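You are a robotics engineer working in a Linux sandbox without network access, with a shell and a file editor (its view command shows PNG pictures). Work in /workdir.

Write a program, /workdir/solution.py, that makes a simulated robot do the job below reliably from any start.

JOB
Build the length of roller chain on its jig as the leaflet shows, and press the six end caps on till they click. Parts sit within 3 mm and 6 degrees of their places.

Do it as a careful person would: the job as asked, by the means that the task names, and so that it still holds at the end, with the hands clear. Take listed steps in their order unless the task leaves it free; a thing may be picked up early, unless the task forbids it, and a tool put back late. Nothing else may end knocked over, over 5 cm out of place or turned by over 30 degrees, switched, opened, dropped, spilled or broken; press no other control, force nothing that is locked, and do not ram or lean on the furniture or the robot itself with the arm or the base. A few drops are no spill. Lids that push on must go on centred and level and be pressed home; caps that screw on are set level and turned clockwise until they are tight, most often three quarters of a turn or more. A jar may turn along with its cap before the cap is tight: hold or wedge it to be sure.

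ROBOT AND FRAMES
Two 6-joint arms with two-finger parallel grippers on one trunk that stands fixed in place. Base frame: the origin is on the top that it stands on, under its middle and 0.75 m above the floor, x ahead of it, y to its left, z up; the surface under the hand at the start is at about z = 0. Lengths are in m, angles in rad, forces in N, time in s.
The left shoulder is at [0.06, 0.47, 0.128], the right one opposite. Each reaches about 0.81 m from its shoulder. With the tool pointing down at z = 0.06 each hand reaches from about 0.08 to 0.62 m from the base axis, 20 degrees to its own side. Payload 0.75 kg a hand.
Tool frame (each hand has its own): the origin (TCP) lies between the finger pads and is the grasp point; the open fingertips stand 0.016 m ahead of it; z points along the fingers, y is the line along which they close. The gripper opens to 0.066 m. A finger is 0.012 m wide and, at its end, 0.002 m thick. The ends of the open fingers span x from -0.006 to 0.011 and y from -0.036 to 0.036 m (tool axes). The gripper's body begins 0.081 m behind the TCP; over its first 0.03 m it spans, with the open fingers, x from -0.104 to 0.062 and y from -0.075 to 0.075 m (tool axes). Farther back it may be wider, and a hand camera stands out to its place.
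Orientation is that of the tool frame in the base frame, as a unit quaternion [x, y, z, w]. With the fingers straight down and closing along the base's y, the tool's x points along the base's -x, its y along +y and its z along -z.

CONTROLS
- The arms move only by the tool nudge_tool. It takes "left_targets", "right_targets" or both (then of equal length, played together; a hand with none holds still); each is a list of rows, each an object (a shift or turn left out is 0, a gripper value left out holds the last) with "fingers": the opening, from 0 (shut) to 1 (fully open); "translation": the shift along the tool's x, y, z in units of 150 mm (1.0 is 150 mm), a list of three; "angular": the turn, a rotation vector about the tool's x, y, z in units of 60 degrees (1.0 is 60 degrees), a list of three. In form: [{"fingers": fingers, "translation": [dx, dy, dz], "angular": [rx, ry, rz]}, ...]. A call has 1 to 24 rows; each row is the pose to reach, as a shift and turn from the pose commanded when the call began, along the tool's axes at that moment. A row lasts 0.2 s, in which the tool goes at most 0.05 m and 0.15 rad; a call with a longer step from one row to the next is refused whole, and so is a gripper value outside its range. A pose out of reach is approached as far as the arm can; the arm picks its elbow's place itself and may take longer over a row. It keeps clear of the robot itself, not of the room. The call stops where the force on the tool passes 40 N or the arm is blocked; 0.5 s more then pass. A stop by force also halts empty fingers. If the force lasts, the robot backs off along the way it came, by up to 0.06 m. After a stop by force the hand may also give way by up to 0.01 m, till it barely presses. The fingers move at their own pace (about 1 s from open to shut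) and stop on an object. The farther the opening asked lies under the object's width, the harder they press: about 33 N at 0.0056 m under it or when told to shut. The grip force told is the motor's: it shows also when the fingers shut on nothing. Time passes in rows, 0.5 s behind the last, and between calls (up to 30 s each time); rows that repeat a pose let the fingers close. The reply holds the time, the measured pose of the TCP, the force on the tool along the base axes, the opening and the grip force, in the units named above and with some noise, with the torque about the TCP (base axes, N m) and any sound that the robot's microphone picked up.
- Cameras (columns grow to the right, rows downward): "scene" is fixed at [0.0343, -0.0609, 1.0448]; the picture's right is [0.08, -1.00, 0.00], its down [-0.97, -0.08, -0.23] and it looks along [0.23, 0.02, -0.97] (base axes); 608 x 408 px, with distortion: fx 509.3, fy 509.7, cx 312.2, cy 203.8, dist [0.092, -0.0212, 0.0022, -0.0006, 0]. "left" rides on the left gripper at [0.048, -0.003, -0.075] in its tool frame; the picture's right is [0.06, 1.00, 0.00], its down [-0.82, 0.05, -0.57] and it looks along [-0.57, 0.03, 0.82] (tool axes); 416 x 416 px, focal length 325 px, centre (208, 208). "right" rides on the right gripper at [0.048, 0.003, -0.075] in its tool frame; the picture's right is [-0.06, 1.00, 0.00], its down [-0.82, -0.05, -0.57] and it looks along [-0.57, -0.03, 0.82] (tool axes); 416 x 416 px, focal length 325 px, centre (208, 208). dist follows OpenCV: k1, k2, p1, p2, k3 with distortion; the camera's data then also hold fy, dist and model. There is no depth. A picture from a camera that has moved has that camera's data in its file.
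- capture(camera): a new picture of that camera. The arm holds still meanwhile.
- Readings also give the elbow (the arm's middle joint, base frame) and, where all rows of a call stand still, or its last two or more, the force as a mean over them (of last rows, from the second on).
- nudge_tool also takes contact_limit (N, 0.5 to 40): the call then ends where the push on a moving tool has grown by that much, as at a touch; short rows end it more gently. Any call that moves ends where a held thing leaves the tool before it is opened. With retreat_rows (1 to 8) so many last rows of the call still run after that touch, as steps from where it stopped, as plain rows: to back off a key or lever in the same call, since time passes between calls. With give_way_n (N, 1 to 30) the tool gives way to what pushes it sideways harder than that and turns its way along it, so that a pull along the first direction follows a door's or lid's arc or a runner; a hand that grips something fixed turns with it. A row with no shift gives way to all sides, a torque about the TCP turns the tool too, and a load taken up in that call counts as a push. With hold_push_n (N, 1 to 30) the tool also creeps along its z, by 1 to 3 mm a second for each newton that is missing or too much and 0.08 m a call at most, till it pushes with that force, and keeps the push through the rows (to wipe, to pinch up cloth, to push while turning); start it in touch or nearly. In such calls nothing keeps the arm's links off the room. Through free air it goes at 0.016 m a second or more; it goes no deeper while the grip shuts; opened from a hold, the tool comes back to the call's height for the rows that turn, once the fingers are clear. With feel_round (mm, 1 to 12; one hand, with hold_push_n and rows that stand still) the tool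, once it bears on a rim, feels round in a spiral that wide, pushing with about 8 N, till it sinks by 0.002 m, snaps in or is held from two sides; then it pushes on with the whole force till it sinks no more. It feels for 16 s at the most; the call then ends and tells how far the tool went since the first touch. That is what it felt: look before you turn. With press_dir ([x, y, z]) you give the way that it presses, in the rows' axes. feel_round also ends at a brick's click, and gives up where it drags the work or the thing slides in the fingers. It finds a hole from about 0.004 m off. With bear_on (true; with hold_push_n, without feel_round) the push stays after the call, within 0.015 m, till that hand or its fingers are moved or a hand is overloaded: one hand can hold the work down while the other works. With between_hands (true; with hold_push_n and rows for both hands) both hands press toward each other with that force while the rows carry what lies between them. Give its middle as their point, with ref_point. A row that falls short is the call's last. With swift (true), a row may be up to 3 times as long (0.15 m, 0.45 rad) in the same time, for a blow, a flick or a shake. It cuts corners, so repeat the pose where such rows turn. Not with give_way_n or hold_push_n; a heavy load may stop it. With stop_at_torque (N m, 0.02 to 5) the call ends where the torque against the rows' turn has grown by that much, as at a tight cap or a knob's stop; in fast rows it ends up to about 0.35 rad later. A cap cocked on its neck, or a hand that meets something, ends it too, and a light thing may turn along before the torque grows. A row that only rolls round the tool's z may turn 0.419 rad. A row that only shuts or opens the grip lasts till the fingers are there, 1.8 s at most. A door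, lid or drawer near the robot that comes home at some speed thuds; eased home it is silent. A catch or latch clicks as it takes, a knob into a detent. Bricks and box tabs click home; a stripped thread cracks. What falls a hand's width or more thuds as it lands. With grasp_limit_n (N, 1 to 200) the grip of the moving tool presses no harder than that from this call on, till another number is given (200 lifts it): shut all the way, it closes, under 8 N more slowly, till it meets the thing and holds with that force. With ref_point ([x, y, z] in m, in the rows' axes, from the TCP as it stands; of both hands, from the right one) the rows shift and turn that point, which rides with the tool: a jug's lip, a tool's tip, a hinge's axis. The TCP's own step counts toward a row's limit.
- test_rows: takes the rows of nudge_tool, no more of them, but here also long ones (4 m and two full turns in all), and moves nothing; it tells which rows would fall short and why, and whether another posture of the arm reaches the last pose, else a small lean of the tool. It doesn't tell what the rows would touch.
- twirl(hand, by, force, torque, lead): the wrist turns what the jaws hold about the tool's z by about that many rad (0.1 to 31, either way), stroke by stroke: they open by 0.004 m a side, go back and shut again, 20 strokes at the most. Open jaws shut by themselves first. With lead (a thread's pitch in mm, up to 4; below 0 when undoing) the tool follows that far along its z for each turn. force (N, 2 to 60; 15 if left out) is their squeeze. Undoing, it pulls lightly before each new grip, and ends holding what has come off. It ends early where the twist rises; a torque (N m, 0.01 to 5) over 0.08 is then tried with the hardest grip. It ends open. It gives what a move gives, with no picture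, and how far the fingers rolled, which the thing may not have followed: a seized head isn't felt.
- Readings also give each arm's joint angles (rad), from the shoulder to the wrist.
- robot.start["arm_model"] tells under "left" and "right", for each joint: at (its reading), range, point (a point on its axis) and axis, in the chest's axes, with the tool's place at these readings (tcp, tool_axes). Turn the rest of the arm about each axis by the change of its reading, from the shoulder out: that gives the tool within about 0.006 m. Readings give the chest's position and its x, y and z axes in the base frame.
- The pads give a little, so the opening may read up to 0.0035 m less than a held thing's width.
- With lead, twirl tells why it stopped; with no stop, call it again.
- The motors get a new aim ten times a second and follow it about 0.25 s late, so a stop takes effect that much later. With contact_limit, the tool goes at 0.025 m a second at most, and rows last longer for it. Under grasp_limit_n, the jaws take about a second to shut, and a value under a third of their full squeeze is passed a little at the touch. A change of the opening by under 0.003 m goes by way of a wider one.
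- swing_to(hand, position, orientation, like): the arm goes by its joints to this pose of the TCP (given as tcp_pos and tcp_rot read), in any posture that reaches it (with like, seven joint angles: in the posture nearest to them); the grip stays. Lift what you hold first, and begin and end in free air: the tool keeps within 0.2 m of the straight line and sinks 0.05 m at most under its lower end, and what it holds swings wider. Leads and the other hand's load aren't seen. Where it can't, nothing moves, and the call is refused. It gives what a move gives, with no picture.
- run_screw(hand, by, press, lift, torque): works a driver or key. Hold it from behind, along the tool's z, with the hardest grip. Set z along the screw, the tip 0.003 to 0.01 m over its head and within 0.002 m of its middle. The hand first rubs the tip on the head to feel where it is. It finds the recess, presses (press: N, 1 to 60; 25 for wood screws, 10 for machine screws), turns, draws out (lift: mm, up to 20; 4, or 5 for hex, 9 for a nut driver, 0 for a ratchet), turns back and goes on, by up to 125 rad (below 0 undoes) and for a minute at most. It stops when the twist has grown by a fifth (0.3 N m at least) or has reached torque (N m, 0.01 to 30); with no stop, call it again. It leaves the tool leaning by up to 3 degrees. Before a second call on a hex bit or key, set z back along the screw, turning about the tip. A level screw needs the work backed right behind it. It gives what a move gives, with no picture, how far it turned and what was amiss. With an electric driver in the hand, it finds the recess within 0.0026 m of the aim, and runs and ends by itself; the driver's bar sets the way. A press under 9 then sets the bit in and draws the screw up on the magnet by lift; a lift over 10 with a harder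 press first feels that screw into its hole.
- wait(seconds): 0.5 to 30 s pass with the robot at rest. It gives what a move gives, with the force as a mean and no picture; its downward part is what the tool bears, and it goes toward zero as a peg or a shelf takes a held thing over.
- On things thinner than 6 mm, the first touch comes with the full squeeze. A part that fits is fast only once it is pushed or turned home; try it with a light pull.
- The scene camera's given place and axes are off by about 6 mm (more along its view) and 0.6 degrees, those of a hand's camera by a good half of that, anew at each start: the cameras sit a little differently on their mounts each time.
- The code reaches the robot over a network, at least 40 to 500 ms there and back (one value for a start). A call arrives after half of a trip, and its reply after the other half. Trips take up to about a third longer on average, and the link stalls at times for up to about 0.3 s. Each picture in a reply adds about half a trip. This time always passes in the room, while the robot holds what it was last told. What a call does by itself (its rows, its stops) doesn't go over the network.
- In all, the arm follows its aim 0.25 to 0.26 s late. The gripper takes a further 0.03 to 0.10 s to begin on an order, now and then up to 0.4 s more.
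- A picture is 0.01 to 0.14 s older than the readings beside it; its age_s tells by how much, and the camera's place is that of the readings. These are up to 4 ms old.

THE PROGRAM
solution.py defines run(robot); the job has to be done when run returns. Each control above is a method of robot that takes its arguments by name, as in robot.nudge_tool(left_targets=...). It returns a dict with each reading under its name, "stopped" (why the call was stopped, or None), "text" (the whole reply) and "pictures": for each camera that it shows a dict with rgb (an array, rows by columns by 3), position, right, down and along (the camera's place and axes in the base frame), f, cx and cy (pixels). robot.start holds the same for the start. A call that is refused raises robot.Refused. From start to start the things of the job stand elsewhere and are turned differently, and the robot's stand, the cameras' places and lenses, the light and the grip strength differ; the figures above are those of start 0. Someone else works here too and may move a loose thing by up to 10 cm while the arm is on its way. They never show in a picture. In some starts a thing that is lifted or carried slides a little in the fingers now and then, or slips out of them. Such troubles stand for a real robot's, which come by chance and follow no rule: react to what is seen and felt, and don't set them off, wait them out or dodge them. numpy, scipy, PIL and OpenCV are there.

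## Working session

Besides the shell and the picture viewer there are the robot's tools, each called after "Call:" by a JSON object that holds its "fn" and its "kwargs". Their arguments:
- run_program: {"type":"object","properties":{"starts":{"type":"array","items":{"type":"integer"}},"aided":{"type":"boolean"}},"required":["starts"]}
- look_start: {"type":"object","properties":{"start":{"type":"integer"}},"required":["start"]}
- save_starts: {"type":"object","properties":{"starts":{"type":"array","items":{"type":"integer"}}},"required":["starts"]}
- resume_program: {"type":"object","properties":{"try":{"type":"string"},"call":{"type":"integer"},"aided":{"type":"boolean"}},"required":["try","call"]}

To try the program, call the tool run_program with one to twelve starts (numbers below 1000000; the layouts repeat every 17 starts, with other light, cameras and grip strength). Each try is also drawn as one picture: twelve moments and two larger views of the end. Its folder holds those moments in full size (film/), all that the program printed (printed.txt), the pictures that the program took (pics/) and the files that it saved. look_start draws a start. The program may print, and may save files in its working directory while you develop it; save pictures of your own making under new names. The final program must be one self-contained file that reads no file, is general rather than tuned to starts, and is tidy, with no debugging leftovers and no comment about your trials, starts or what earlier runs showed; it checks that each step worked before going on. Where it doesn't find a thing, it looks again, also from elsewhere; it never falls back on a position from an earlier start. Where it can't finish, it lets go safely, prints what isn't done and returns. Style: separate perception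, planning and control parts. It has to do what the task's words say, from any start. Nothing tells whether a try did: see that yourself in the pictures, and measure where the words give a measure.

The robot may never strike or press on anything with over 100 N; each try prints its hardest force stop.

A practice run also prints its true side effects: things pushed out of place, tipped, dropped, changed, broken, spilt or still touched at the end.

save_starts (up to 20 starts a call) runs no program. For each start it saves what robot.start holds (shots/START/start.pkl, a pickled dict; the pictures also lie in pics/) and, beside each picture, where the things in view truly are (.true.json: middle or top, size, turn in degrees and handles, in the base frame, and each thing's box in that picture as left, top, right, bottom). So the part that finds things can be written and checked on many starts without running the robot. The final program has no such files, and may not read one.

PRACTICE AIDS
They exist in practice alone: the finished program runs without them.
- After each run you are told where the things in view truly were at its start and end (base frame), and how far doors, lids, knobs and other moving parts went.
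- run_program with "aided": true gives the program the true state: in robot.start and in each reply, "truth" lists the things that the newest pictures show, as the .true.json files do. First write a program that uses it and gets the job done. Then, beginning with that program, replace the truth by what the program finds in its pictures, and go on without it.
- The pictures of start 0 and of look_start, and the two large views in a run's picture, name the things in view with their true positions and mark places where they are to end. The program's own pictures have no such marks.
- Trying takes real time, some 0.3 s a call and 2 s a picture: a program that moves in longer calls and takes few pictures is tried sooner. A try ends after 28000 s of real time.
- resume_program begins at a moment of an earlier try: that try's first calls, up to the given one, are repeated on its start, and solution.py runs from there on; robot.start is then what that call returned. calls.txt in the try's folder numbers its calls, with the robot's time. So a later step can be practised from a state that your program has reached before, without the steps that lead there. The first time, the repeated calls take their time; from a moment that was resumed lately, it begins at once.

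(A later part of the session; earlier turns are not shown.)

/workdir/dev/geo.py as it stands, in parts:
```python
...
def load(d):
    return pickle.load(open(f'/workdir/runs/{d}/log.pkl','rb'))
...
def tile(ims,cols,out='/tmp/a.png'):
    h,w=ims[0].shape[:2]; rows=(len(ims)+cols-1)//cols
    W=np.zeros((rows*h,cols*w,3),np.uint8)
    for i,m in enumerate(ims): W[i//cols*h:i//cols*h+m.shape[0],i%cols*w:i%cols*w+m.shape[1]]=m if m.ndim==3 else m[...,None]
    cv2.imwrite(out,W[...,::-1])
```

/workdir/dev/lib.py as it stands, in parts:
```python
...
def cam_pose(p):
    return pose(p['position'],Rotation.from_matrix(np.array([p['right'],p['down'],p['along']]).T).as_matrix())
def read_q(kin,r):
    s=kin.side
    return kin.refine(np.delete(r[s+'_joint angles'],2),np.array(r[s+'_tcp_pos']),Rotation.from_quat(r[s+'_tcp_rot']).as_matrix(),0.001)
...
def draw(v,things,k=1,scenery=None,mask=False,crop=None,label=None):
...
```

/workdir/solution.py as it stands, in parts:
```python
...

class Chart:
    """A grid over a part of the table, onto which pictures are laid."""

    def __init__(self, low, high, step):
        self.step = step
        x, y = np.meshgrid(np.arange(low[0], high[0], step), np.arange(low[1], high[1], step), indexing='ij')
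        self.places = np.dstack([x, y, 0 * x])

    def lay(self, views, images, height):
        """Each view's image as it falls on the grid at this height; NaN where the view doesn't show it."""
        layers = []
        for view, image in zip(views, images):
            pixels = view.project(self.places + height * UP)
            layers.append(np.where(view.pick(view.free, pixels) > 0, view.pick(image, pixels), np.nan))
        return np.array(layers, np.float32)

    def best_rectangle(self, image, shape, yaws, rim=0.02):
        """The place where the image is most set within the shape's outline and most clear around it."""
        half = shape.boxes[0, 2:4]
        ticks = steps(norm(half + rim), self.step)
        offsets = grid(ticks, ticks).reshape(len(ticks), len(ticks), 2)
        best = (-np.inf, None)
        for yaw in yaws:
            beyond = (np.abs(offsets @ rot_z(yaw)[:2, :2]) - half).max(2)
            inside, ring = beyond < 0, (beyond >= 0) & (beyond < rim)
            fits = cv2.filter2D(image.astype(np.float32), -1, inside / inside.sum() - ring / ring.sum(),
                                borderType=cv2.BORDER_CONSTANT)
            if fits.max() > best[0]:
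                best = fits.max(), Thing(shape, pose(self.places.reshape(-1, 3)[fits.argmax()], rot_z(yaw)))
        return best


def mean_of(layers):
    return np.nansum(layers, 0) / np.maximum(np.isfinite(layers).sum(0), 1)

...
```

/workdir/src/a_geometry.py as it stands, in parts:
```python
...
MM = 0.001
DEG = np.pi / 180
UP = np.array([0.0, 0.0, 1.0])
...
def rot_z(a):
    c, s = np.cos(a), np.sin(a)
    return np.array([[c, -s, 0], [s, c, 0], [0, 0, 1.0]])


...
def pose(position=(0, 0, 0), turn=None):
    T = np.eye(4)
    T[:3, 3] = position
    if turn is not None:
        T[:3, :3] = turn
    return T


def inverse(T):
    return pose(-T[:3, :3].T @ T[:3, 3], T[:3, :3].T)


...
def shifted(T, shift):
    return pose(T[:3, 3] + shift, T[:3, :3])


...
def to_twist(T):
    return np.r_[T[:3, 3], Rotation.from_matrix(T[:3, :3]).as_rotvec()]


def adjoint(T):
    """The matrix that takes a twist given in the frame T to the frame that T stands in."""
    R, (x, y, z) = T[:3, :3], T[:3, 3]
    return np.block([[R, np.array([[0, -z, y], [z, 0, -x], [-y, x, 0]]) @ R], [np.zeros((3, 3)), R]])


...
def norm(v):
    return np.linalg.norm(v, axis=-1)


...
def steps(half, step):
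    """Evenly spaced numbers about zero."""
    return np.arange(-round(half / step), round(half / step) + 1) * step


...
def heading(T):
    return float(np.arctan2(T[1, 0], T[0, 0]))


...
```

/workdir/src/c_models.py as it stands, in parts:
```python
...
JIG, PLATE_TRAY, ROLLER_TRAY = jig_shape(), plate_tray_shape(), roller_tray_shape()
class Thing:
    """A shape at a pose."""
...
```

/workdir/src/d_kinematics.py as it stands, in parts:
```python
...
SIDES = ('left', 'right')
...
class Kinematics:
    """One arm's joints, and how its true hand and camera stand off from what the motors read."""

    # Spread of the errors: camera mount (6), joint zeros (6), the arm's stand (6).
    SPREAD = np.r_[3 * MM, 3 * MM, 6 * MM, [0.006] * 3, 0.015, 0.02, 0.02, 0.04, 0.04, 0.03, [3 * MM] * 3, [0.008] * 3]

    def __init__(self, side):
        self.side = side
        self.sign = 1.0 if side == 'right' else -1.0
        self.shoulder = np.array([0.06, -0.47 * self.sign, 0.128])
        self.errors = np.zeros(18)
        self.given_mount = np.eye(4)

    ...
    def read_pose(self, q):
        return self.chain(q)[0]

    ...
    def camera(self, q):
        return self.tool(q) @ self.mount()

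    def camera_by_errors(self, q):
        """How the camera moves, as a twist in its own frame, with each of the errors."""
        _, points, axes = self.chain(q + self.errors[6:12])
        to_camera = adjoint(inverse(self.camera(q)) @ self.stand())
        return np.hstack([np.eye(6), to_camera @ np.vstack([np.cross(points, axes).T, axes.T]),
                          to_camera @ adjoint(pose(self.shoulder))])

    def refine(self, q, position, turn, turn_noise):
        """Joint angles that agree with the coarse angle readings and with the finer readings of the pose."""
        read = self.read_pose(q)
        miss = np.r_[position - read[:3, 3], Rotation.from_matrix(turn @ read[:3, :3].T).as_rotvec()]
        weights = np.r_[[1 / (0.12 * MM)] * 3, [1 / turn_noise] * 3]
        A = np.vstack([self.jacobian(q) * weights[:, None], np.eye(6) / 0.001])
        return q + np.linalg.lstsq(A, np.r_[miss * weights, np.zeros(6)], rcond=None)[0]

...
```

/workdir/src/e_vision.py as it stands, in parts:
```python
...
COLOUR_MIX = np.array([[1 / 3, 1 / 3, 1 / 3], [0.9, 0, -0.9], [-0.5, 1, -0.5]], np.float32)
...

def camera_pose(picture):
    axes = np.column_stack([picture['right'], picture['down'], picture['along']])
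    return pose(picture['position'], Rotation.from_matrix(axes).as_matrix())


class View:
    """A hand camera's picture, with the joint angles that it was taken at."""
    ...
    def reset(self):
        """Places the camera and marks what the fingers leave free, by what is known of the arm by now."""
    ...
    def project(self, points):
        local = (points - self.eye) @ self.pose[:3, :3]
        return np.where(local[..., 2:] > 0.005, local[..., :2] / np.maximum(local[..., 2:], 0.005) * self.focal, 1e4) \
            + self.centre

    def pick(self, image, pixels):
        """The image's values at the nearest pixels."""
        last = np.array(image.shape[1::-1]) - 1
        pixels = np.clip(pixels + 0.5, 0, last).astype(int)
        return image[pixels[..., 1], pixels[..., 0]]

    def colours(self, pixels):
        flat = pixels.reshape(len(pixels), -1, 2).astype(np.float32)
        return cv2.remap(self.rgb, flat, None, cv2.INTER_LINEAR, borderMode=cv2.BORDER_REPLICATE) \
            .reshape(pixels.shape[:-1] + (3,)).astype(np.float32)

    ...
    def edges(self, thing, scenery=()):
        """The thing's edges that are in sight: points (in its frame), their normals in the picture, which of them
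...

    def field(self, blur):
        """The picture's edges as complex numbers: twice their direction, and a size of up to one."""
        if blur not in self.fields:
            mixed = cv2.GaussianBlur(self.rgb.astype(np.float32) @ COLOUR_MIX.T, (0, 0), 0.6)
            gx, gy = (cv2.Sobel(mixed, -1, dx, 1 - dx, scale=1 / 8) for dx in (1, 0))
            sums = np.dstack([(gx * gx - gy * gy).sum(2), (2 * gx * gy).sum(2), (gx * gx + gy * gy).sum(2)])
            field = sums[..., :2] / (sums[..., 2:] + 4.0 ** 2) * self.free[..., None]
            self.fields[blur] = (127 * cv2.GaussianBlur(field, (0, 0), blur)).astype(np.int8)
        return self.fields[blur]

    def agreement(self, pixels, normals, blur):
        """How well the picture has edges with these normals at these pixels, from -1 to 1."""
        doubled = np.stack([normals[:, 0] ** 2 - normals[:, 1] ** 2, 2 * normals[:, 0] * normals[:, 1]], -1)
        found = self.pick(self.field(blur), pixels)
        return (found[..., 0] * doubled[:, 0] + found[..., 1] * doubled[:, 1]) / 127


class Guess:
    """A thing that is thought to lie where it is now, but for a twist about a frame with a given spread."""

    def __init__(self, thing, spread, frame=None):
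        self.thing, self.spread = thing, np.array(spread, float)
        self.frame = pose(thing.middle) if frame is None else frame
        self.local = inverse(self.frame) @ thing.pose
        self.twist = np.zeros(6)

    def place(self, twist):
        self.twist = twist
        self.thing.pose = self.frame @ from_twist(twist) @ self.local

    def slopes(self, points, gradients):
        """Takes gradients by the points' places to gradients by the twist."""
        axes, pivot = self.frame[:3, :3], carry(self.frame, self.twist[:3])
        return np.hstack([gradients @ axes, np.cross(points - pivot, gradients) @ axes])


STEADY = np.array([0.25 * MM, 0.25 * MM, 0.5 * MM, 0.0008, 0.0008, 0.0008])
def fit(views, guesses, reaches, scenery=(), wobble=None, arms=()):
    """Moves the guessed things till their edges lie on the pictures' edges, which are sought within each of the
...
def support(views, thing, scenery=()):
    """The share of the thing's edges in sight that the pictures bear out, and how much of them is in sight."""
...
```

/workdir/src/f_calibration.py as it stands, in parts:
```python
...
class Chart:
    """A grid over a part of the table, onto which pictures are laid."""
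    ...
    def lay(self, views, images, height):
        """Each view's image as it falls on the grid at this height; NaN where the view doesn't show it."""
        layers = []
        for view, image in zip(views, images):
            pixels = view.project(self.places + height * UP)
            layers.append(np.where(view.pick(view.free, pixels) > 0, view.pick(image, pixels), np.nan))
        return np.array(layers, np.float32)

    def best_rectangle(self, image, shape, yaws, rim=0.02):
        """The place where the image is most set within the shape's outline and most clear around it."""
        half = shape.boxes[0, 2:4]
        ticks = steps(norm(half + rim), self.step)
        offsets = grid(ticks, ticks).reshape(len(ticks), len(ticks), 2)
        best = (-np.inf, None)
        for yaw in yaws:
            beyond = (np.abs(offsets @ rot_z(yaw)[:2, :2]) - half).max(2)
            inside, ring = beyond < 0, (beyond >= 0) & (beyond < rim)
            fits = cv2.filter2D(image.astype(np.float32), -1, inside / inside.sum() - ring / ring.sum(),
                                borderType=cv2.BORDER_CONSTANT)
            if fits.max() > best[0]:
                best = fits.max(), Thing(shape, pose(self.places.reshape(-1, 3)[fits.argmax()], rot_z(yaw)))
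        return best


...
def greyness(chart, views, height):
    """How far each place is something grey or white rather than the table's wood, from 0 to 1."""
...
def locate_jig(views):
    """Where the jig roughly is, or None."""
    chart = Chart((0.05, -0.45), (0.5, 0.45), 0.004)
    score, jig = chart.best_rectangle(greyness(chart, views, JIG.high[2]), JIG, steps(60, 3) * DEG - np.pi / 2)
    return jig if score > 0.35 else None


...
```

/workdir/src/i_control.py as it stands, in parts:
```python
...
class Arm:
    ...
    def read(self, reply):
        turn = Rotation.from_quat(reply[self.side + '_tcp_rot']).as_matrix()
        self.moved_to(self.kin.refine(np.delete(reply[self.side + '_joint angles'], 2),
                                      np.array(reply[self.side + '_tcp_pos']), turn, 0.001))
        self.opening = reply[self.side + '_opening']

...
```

```bash
cd /workdir; cat >> dev/lib.py <<'E'
def read_log(run,decode=True):
    d=run if os.path.isdir(run) else glob.glob(f'/workdir/runs/{run}*')[0]
    f=open(d+'/log.pkl','rb'); L=[]
    while True:
        try: n,kw,r=pickle.load(f)
        except Exception: return L
        if decode:
            for p in r['pictures'].values(): p['rgb']=cv2.imdecode(np.frombuffer(p['rgb'],np.uint8),cv2.IMREAD_COLOR)
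        L.append((n,kw,r))
def log_views(run,errors=None):
    L=read_log(run); st=L[0][2]; kins={s:Kinematics(s) for s in SIDES}; out=[]; last=st; truth={}
    for s,k in kins.items():
        k.given_mount=inverse(k.read_pose(read_q(k,st)))@cam_pose(st['pictures'][s])
        if errors is not None: k.errors=errors[s]
    for i,(n,kw,r) in enumerate(L):
        for t in r.get('truth') or []: truth[(t['name'],round(t['centre'][0]*100),round(t['centre'][1]*100))]=t
        if n=='capture' and kw['camera']!='scene':
            s=kw['camera']; k=kins[s]; p=r['pictures'][s]; T=cam_pose(p)@inverse(k.given_mount)
            v=View(p,k,k.refine(read_q(k,last),T[:3,3],T[:3,:3],0.0001),last[s+'_opening']); v.truth=r.get('truth'); v.n=i; v.raw=p['rgb']; out.append(v)
        elif 'left_tcp_pos' in r: last=r
    return kins,out,list(truth.values())
def top(a): return np.ascontiguousarray(a[::-1,::-1])
E
python3 - <<'E'
p='/workdir/src/f_calibration.py'; s=open(p).read()
s=s.replace('''                                borderType=cv2.BORDER_CONSTANT)''','''                                borderType=cv2.BORDER_REPLICATE)''')
s=s.replace("chart = Chart((0.05, -0.45), (0.5, 0.45), 0.004)","chart = Chart((0.05, -0.45), (0.55, 0.45), 0.004)")
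open(p,'w').write(s)
E
cat > dev/t4.py <<'E'
from lib import *
ims=[]
for d in sorted(glob.glob('/workdir/runs/015*')):
    kins,V,truth=log_views(d); V=V[:30]
    chart = Chart((0.05, -0.45), (0.55, 0.45), 0.004); g=greyness(chart,V,0.021)
    sc,j=chart.best_rectangle(g,JIG,steps(60,3)*DEG-np.pi/2); print(d[-3:],round(float(sc),2),j.pose[:2,3]*1000,heading(j.pose)/DEG)
    ch=Chart((-0.1,-0.7),(0.7,0.8),0.0025)
    rgb=np.dstack([np.nan_to_num(np.nanmedian(ch.lay(V,[v.rgb[...,c] for v in V],0.0),0)) for c in range(3)]).astype(np.uint8)
    ims.append(top(rgb))
tile(ims,3)
E
cd dev; python3 -W ignore t4.py
```

```text
102 0.5 [ 262. -106.] -90.0
103 0.48 [ 266. -126.] -84.0
104 0.36 [246. 174.] -93.0
105 0.48 [262. -82.] -93.0
106 0.71 [262. 102.] -90.0
107 0.42 [182. 150.] -99.0
108 0.55 [258. -66.] -90.0
109 0.38 [158. 282.] -84.0
110 0.65 [258. 118.] -90.0
```

View /tmp/a.png

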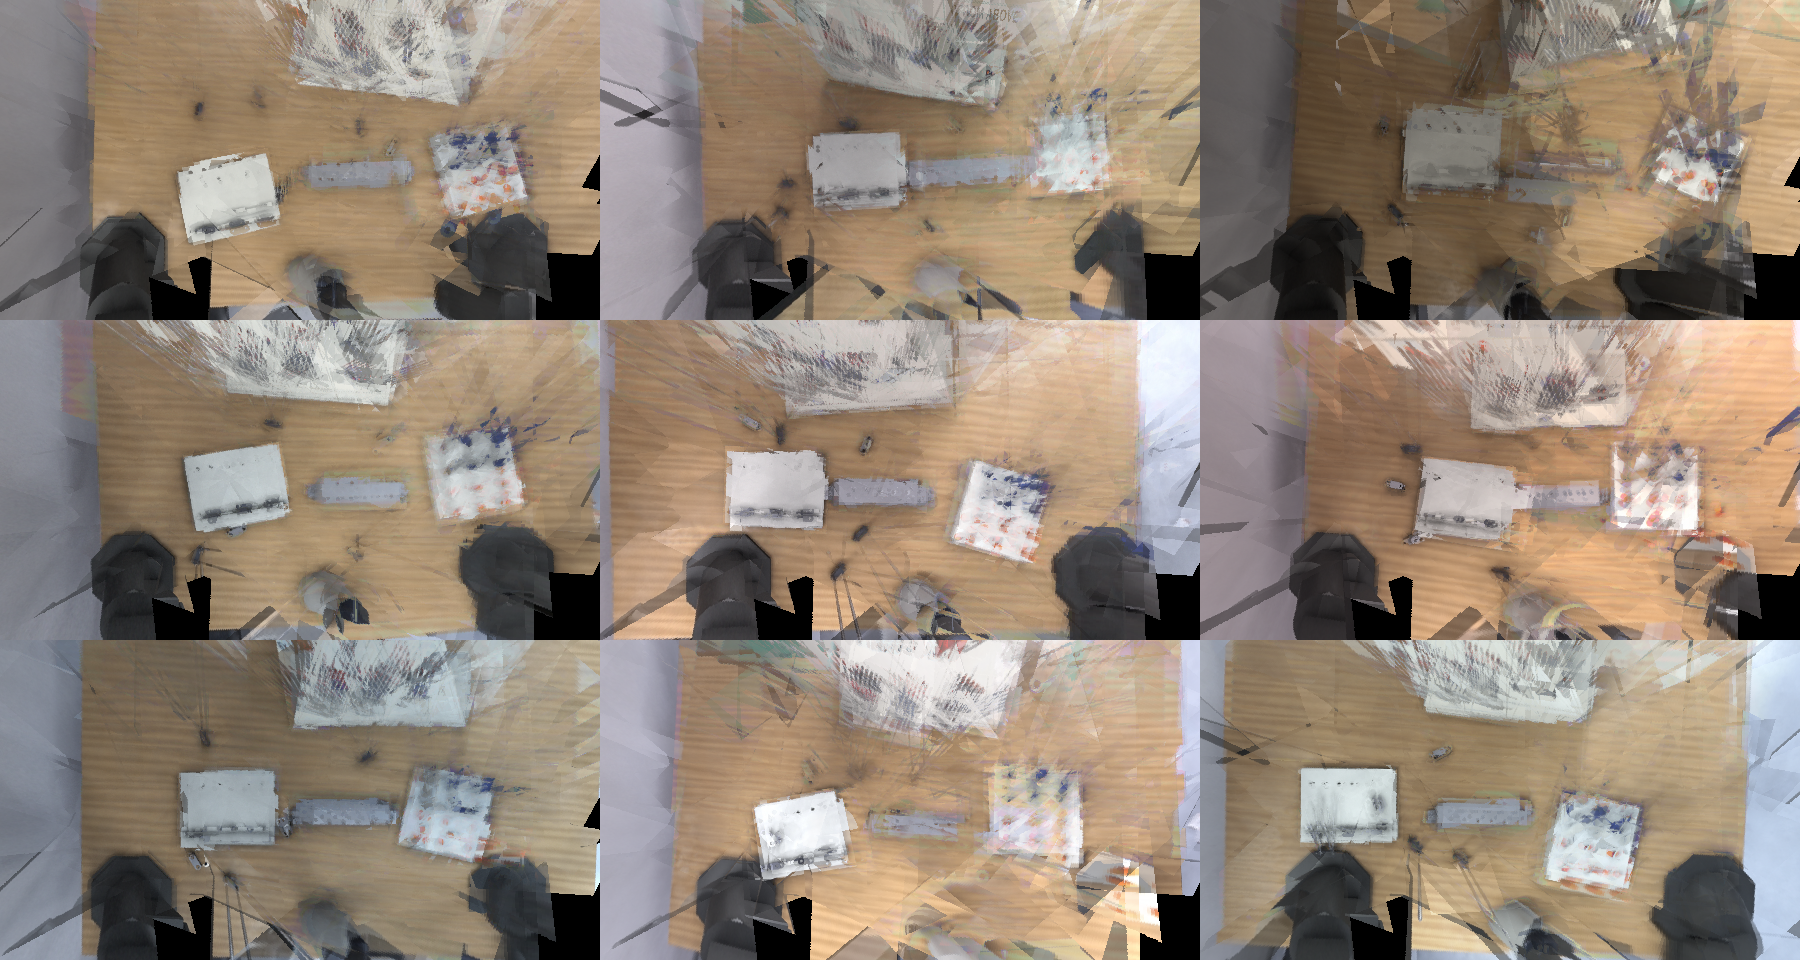

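```bash
cd /workdir; python3 - <<'E'
p='/workdir/src/e_vision.py'; s=open(p).read()
a=s.index("    def field(self, blur):"); b=s.index("    def agreement(")
s=s[:a]+'''    def field(self, blur):
        if blur not in self.fields:
            field = edge_field(self.rgb) * self.free[..., None]
            self.fields[blur] = (127 * cv2.GaussianBlur(field, (0, 0), blur)).astype(np.int8)
        return self.fields[blur]

'''+s[b:]
s=s.replace('''        doubled = np.stack([normals[:, 0] ** 2 - normals[:, 1] ** 2, 2 * normals[:, 0] * normals[:, 1]], -1)
        found = self.pick(self.field(blur), pixels)
        return (found[..., 0] * doubled[:, 0] + found[..., 1] * doubled[:, 1]) / 127''','''        found, wanted = self.pick(self.field(blur), pixels), doubled(normals)
        return (found[..., 0] * wanted[:, 0] + found[..., 1] * wanted[:, 1]) / 127''')
s=s.replace('''def camera_pose(picture):''','''def doubled(vectors):
    """Plane vectors with their angles doubled, so that opposite ones count alike."""
    x, y = vectors[..., 0], vectors[..., 1]
    return np.stack([x * x - y * y, 2 * x * y], -1)


def edge_field(rgb):
    """A picture's edges: their doubled normals, which near a length of one at clear edges."""
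    mixed = cv2.GaussianBlur(rgb.astype(np.float32) @ COLOUR_MIX.T, (0, 0), 0.6)
    slopes = np.stack([cv2.Sobel(mixed, -1, dx, 1 - dx, scale=1 / 8) for dx in (1, 0)], -1)
    return doubled(slopes).sum(2) / ((slopes ** 2).sum((2, 3))[..., None] + 4.0 ** 2)


def camera_pose(picture):''')
s=s.replace('''class Guess:''','''class Chart:
    """A grid over a part of the table, onto which pictures are laid. Its columns go along x, its rows along y."""

    def __init__(self, low, high, step):
        self.step = step
        x, y = np.meshgrid(np.arange(low[0], high[0], step), np.arange(low[1], high[1], step))
        self.places = np.dstack([x, y, 0 * x])

    def outlines(self, views, height, blur):
        """The edges that the views show in the level at this height, as their mean over the views."""
        total, count = 0.0, 0.0
        for view in views:
            pixels = view.project(self.places + height * UP)
            seen = cv2.erode(view.pick(view.free, pixels), np.ones((3, 3), np.uint8)).astype(np.float32)[..., None]
            total, count = total + edge_field(view.colours(pixels)) * seen, count + seen
        return cv2.GaussianBlur(total / np.maximum(count, 1), (0, 0), blur / self.step)

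    def best_outline(self, field, shape, yaws, scales=(1.0,)):
        """The score, pose and scale with which the shape, seen from above, best fits the field of edges."""
        points, tangents, _, weights = shape.edges(10 * UP)
        best = (-np.inf, None, None)
        for yaw, scale in itertools.product(yaws, scales):
            cells = np.round(scale * (points @ rot_z(yaw).T)[:, :2] / self.step).astype(int)
            corner = cells.min(0)
            template = np.zeros((*(np.ptp(cells, axis=0)[::-1] + 1), 2), np.float32)
            np.add.at(template, tuple((cells - corner).T[::-1]),
                      -doubled(tangents @ rot_z(yaw).T) * weights[:, None] / weights.sum())
            _, score, _, (column, row) = cv2.minMaxLoc(cv2.matchTemplate(field, template, cv2.TM_CCORR))
            if score > best[0]:
                best = score, pose(self.places[row, column] - np.r_[corner, 0] * self.step, rot_z(yaw)), scale
        return best


class Guess:''')
open(p,'w').write(s)
E
cat > src/f_calibration.py <<'E'


# ======================================================================================================
# Perception: the jig, and the arms' errors as the pictures of it show them
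# ======================================================================================================

ACROSS = -np.pi / 2         # the jig and the trays lie roughly across the table
ON_TABLE = np.array([0.02, 0.02, 0, 0, 0, 0.1])


def sight_jig(view):
    """The jig's pose in the camera's frame, or None if the picture doesn't show it well."""
    chart = Chart(np.maximum(view.eye[:2] - 0.4, (0.03, -0.45)), np.minimum(view.eye[:2] + 0.4, (0.5, 0.45)), 2 * MM)
    if min(chart.places.shape[:2]) * chart.step < 0.3:
        return None
    score, T, scale = chart.best_outline(chart.outlines([view], JIG.high[2], 2 * MM), JIG,
                                         ACROSS + steps(30, 3) * DEG, 1 + steps(0.12, 0.04))
    if score < 0.15:
        return None
    jig = Thing(JIG, shifted(T, (T[:3, 3] + JIG.high[2] * UP - view.eye) * (1 / scale - 1)))
    fit([view], [Guess(jig, [0.02] * 3 + [0.08] * 3)], (8, 6, 4, 3, 2))
    share, amount = support([view], jig)
    return inverse(view.pose) @ jig.pose if share > 0.7 and amount > 0.6 * len(JIG.rims) else None


def rough_calibration(sightings, arms):
    """Fits the arms' errors so that the sightings, pairs of a view and what sight_jig gave, agree on one jig."""
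    for kin in arms:
        kin.errors = np.zeros(18)
    seen = np.array([view.kin.camera(view.q) @ local for view, local in sightings])
    place = np.r_[np.median(seen[:, :2, 3], 0), np.median([heading(T) for T in seen])]
    spread = np.concatenate([kin.SPREAD for kin in arms] + [[1.0, 1.0, 1.0]])
    noise = np.array([1 * MM, 1 * MM, 2 * MM, 0.02, 0.008, 0.004])
    for slack in (30, 15, 8, 5, 3, 2, 2, 2):
        jig = pose([*place[:2], 0], rot_z(place[2]))
        rows, misses = [np.diag(1 / spread)], [-np.concatenate([kin.errors for kin in arms] + [[0, 0, 0]]) / spread]
        for view, local in sightings:
            miss = to_twist(inverse(view.kin.camera(view.q) @ local) @ jig) / noise
            J = np.zeros((6, len(spread)))
            J[:, 18 * arms.index(view.kin):][:, :18] = adjoint(inverse(local)) @ view.kin.camera_by_errors(view.q)
            J[:2, -3:-1], J[5, -1] = -jig[:2, :2].T, -1
            weight = 1 / (1 + (norm(miss) / slack / 2) ** 2)
            rows.append(J / noise[:, None] * weight)
            misses.append(miss * weight)
        change = np.linalg.lstsq(np.vstack(rows), np.concatenate(misses), rcond=None)[0]
        place = place + change[-3:]
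        for i, kin in enumerate(arms):
            kin.errors = kin.errors + change[18 * i:18 * i + 18]
    return Thing(JIG, pose([*place[:2], 0], rot_z(place[2])))


def fine_calibration(views, landmarks, arms, scenery=()):
    """Fits the arms' errors and the landmarks' places to the edges in all views."""
    for reaches in ((5, 3), (2, 1.5, 1.5)):
        for view in views:
            view.reset()
        fit(views, [Guess(thing, ON_TABLE) for thing in landmarks], reaches, scenery, STEADY, arms)
    for view in views:
        view.reset()
E
sed -i 's/SPREAD = np.r_\[3 \* MM, 3 \* MM, 6 \* MM, \[0.006\] \* 3, 0.015, 0.02, 0.02, 0.04, 0.04, 0.03/SPREAD = np.r_[3 * MM, 3 * MM, 6 * MM, [0.005] * 3, 0.015, 0.02, 0.02, 0.05, 0.05, 0.05/' src/d_kinematics.py
cat > dev/t4.py <<'E'
from lib import *
for d in sorted(glob.glob('/workdir/runs/015*')):
    kins,V,truth=log_views(d); arms=list(kins.values()); t=time.time()
    S=[(v,l) for v in V if abs(v.eye[1])<0.35 for l in [sight_jig(v)] if l is not None]
    jig=rough_calibration(S,arms); t=time.time()-t
    res=[norm((v.kin.camera(v.q)@l)[:3,3]-jig.pose[:3,3])*1000 for v,l in S]
    print(d[-3:],'%.0fs'%t,jig.pose[:2,3]*1000,'%.1f'%(heading(jig.pose)/DEG),' '.join('%s%d:%.0f'%(v.kin.side[0],V.index(v),r) for (v,l),r in zip(S,res)))
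    fine_calibration(V,[jig],arms)
    for k in arms: print('    ',np.round(k.errors*1000).astype(int))
    pickle.dump(({s:k.errors for s,k in kins.items()},jig.pose),open(d+'/cal.pkl','wb'))
kins,V,_=log_views('015_start105')
tile([draw(v,[]) for v in V[:8]],4)
E
cd dev; python3 -W ignore t4.py
```

```text
102 18s [ 262.04 -100.71] -90.0 l13:0 r25:0 r28:0 r29:0
     [  1  -1  -3  -1  -3  -2 -12  -4   3  47 -17  -5   0   1   0  -3   2   3]
     [ 1  1  0  0 -6 -4 -1  0 -7  5 -3 34  0 -1  0  0  0  0]
103 33s [ 273.06 -102.26] -88.5 r25:1 r28:1 r29:1
     [  7   4   2   2   5   2  19 -13   5  -6   2  -8   0   0   2  16 -10  -5]
     [ -1  -3  -8   2  -2   0  12   7 -12 -10 -50  67   0   0   0  -4  -6   3]
104 35s [263.04 -97.  ] -90.2 r24:0 r25:0 r28:1 r29:1 l32:3 l38:1
     [ -1   1  -1   6   4   2 -11   1   7  53 -12  68   0   3   2   0  -7   3]
     [   4   -1    0   -3   -1   -2  -16   -1   -1   72  -10 -113    0   -3   -1    5   -3   -5]
105 30s [ 256.79 -100.68] -90.1 r25:0 r28:0 r29:1 l30:0 l31:0 l32:1 l34:0 l36:0 l37:1 l39:0 r40:1 r41:0 r42:1 r43:0 r44:0 r45:1 r46:0 r47:0 r48:1 r49:1
     [ -2   0   5   0   6   5  -1   3  -5  10  21 -33   0  -1   1   0  -1   0]
     [ -3  -1   2   3   1   2   7  -6  -2 -37  28  48   0   1   0  -7   4   2]
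106 35s [259.48  98.84] -90.0 l9:1 l13:0 l14:0 l30:0 l31:0 l32:0 l33:0 l34:1 l35:1 l36:0 l37:0 l38:1 l39:0 r40:3 r41:0 r42:1 r43:1 r44:1 r45:1 r46:2 r47:1 r48:1 r49:2
     [-1  0  6  1  1  1 -5 -9  4 19 -1 -4  1 -1  1 -1  6  1]
     [ -2  -3  -9   1  -4  -3   7  -5  -7 -31  11 -32  -1   1  -2  -1   1   2]
107 35s [253.83 -98.95] -89.8 r25:0 r28:0 r29:1
     [ -1  -1  -1   0   0   0   4  14 -11  -1   9   7   0   0   0  -2   1  -1]
     [-5  2 -4  0  0  1  5 -5  5  3 22 36  0  0  1 -1  4  1]
108 36s [262.95 -48.45] -89.7 l13:0 l14:0 r24:1 r28:0 r29:1
     [ -2   2  -2  -1   3   2   6 -24  19  -1 -14  17   0  -1   0   4  -3  -2]
     [  0   1  -2   1   2   1   0   3   1  15 -13 -52   0   1   0   0  -5   0]
109 31s [264.64   4.76] -91.1 l13:1 l14:1 r28:0
     [  3   4  -6  -3  -5  -5  17   6   8 -84 -28  65  -1  -2   2   1  -7  -5]
     [ -2  -1   6   4   1   2 -14  -9  -2  32  30  34   1   2  -1  -3   3  -4]
110 37s [257.57 101.26] -90.0 l9:1 l13:0 l14:0 l30:1 l31:1 l32:0 l33:0 l34:0 l35:0 l36:0 l37:1 l38:0 l39:1 r40:0 r41:0 r42:0 r43:2 r44:1 r45:0 r46:0 r47:0 r48:0 r49:1
     [-1 -1 -7 -3  3  2 -1 10 -5  3 13 40  0  0  0 -2 -7  0]
     [ -2  -2  -3   1  -1  -1  -9  -6  -3  36  11 -46   0   0   0  -2   2  -3]
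```

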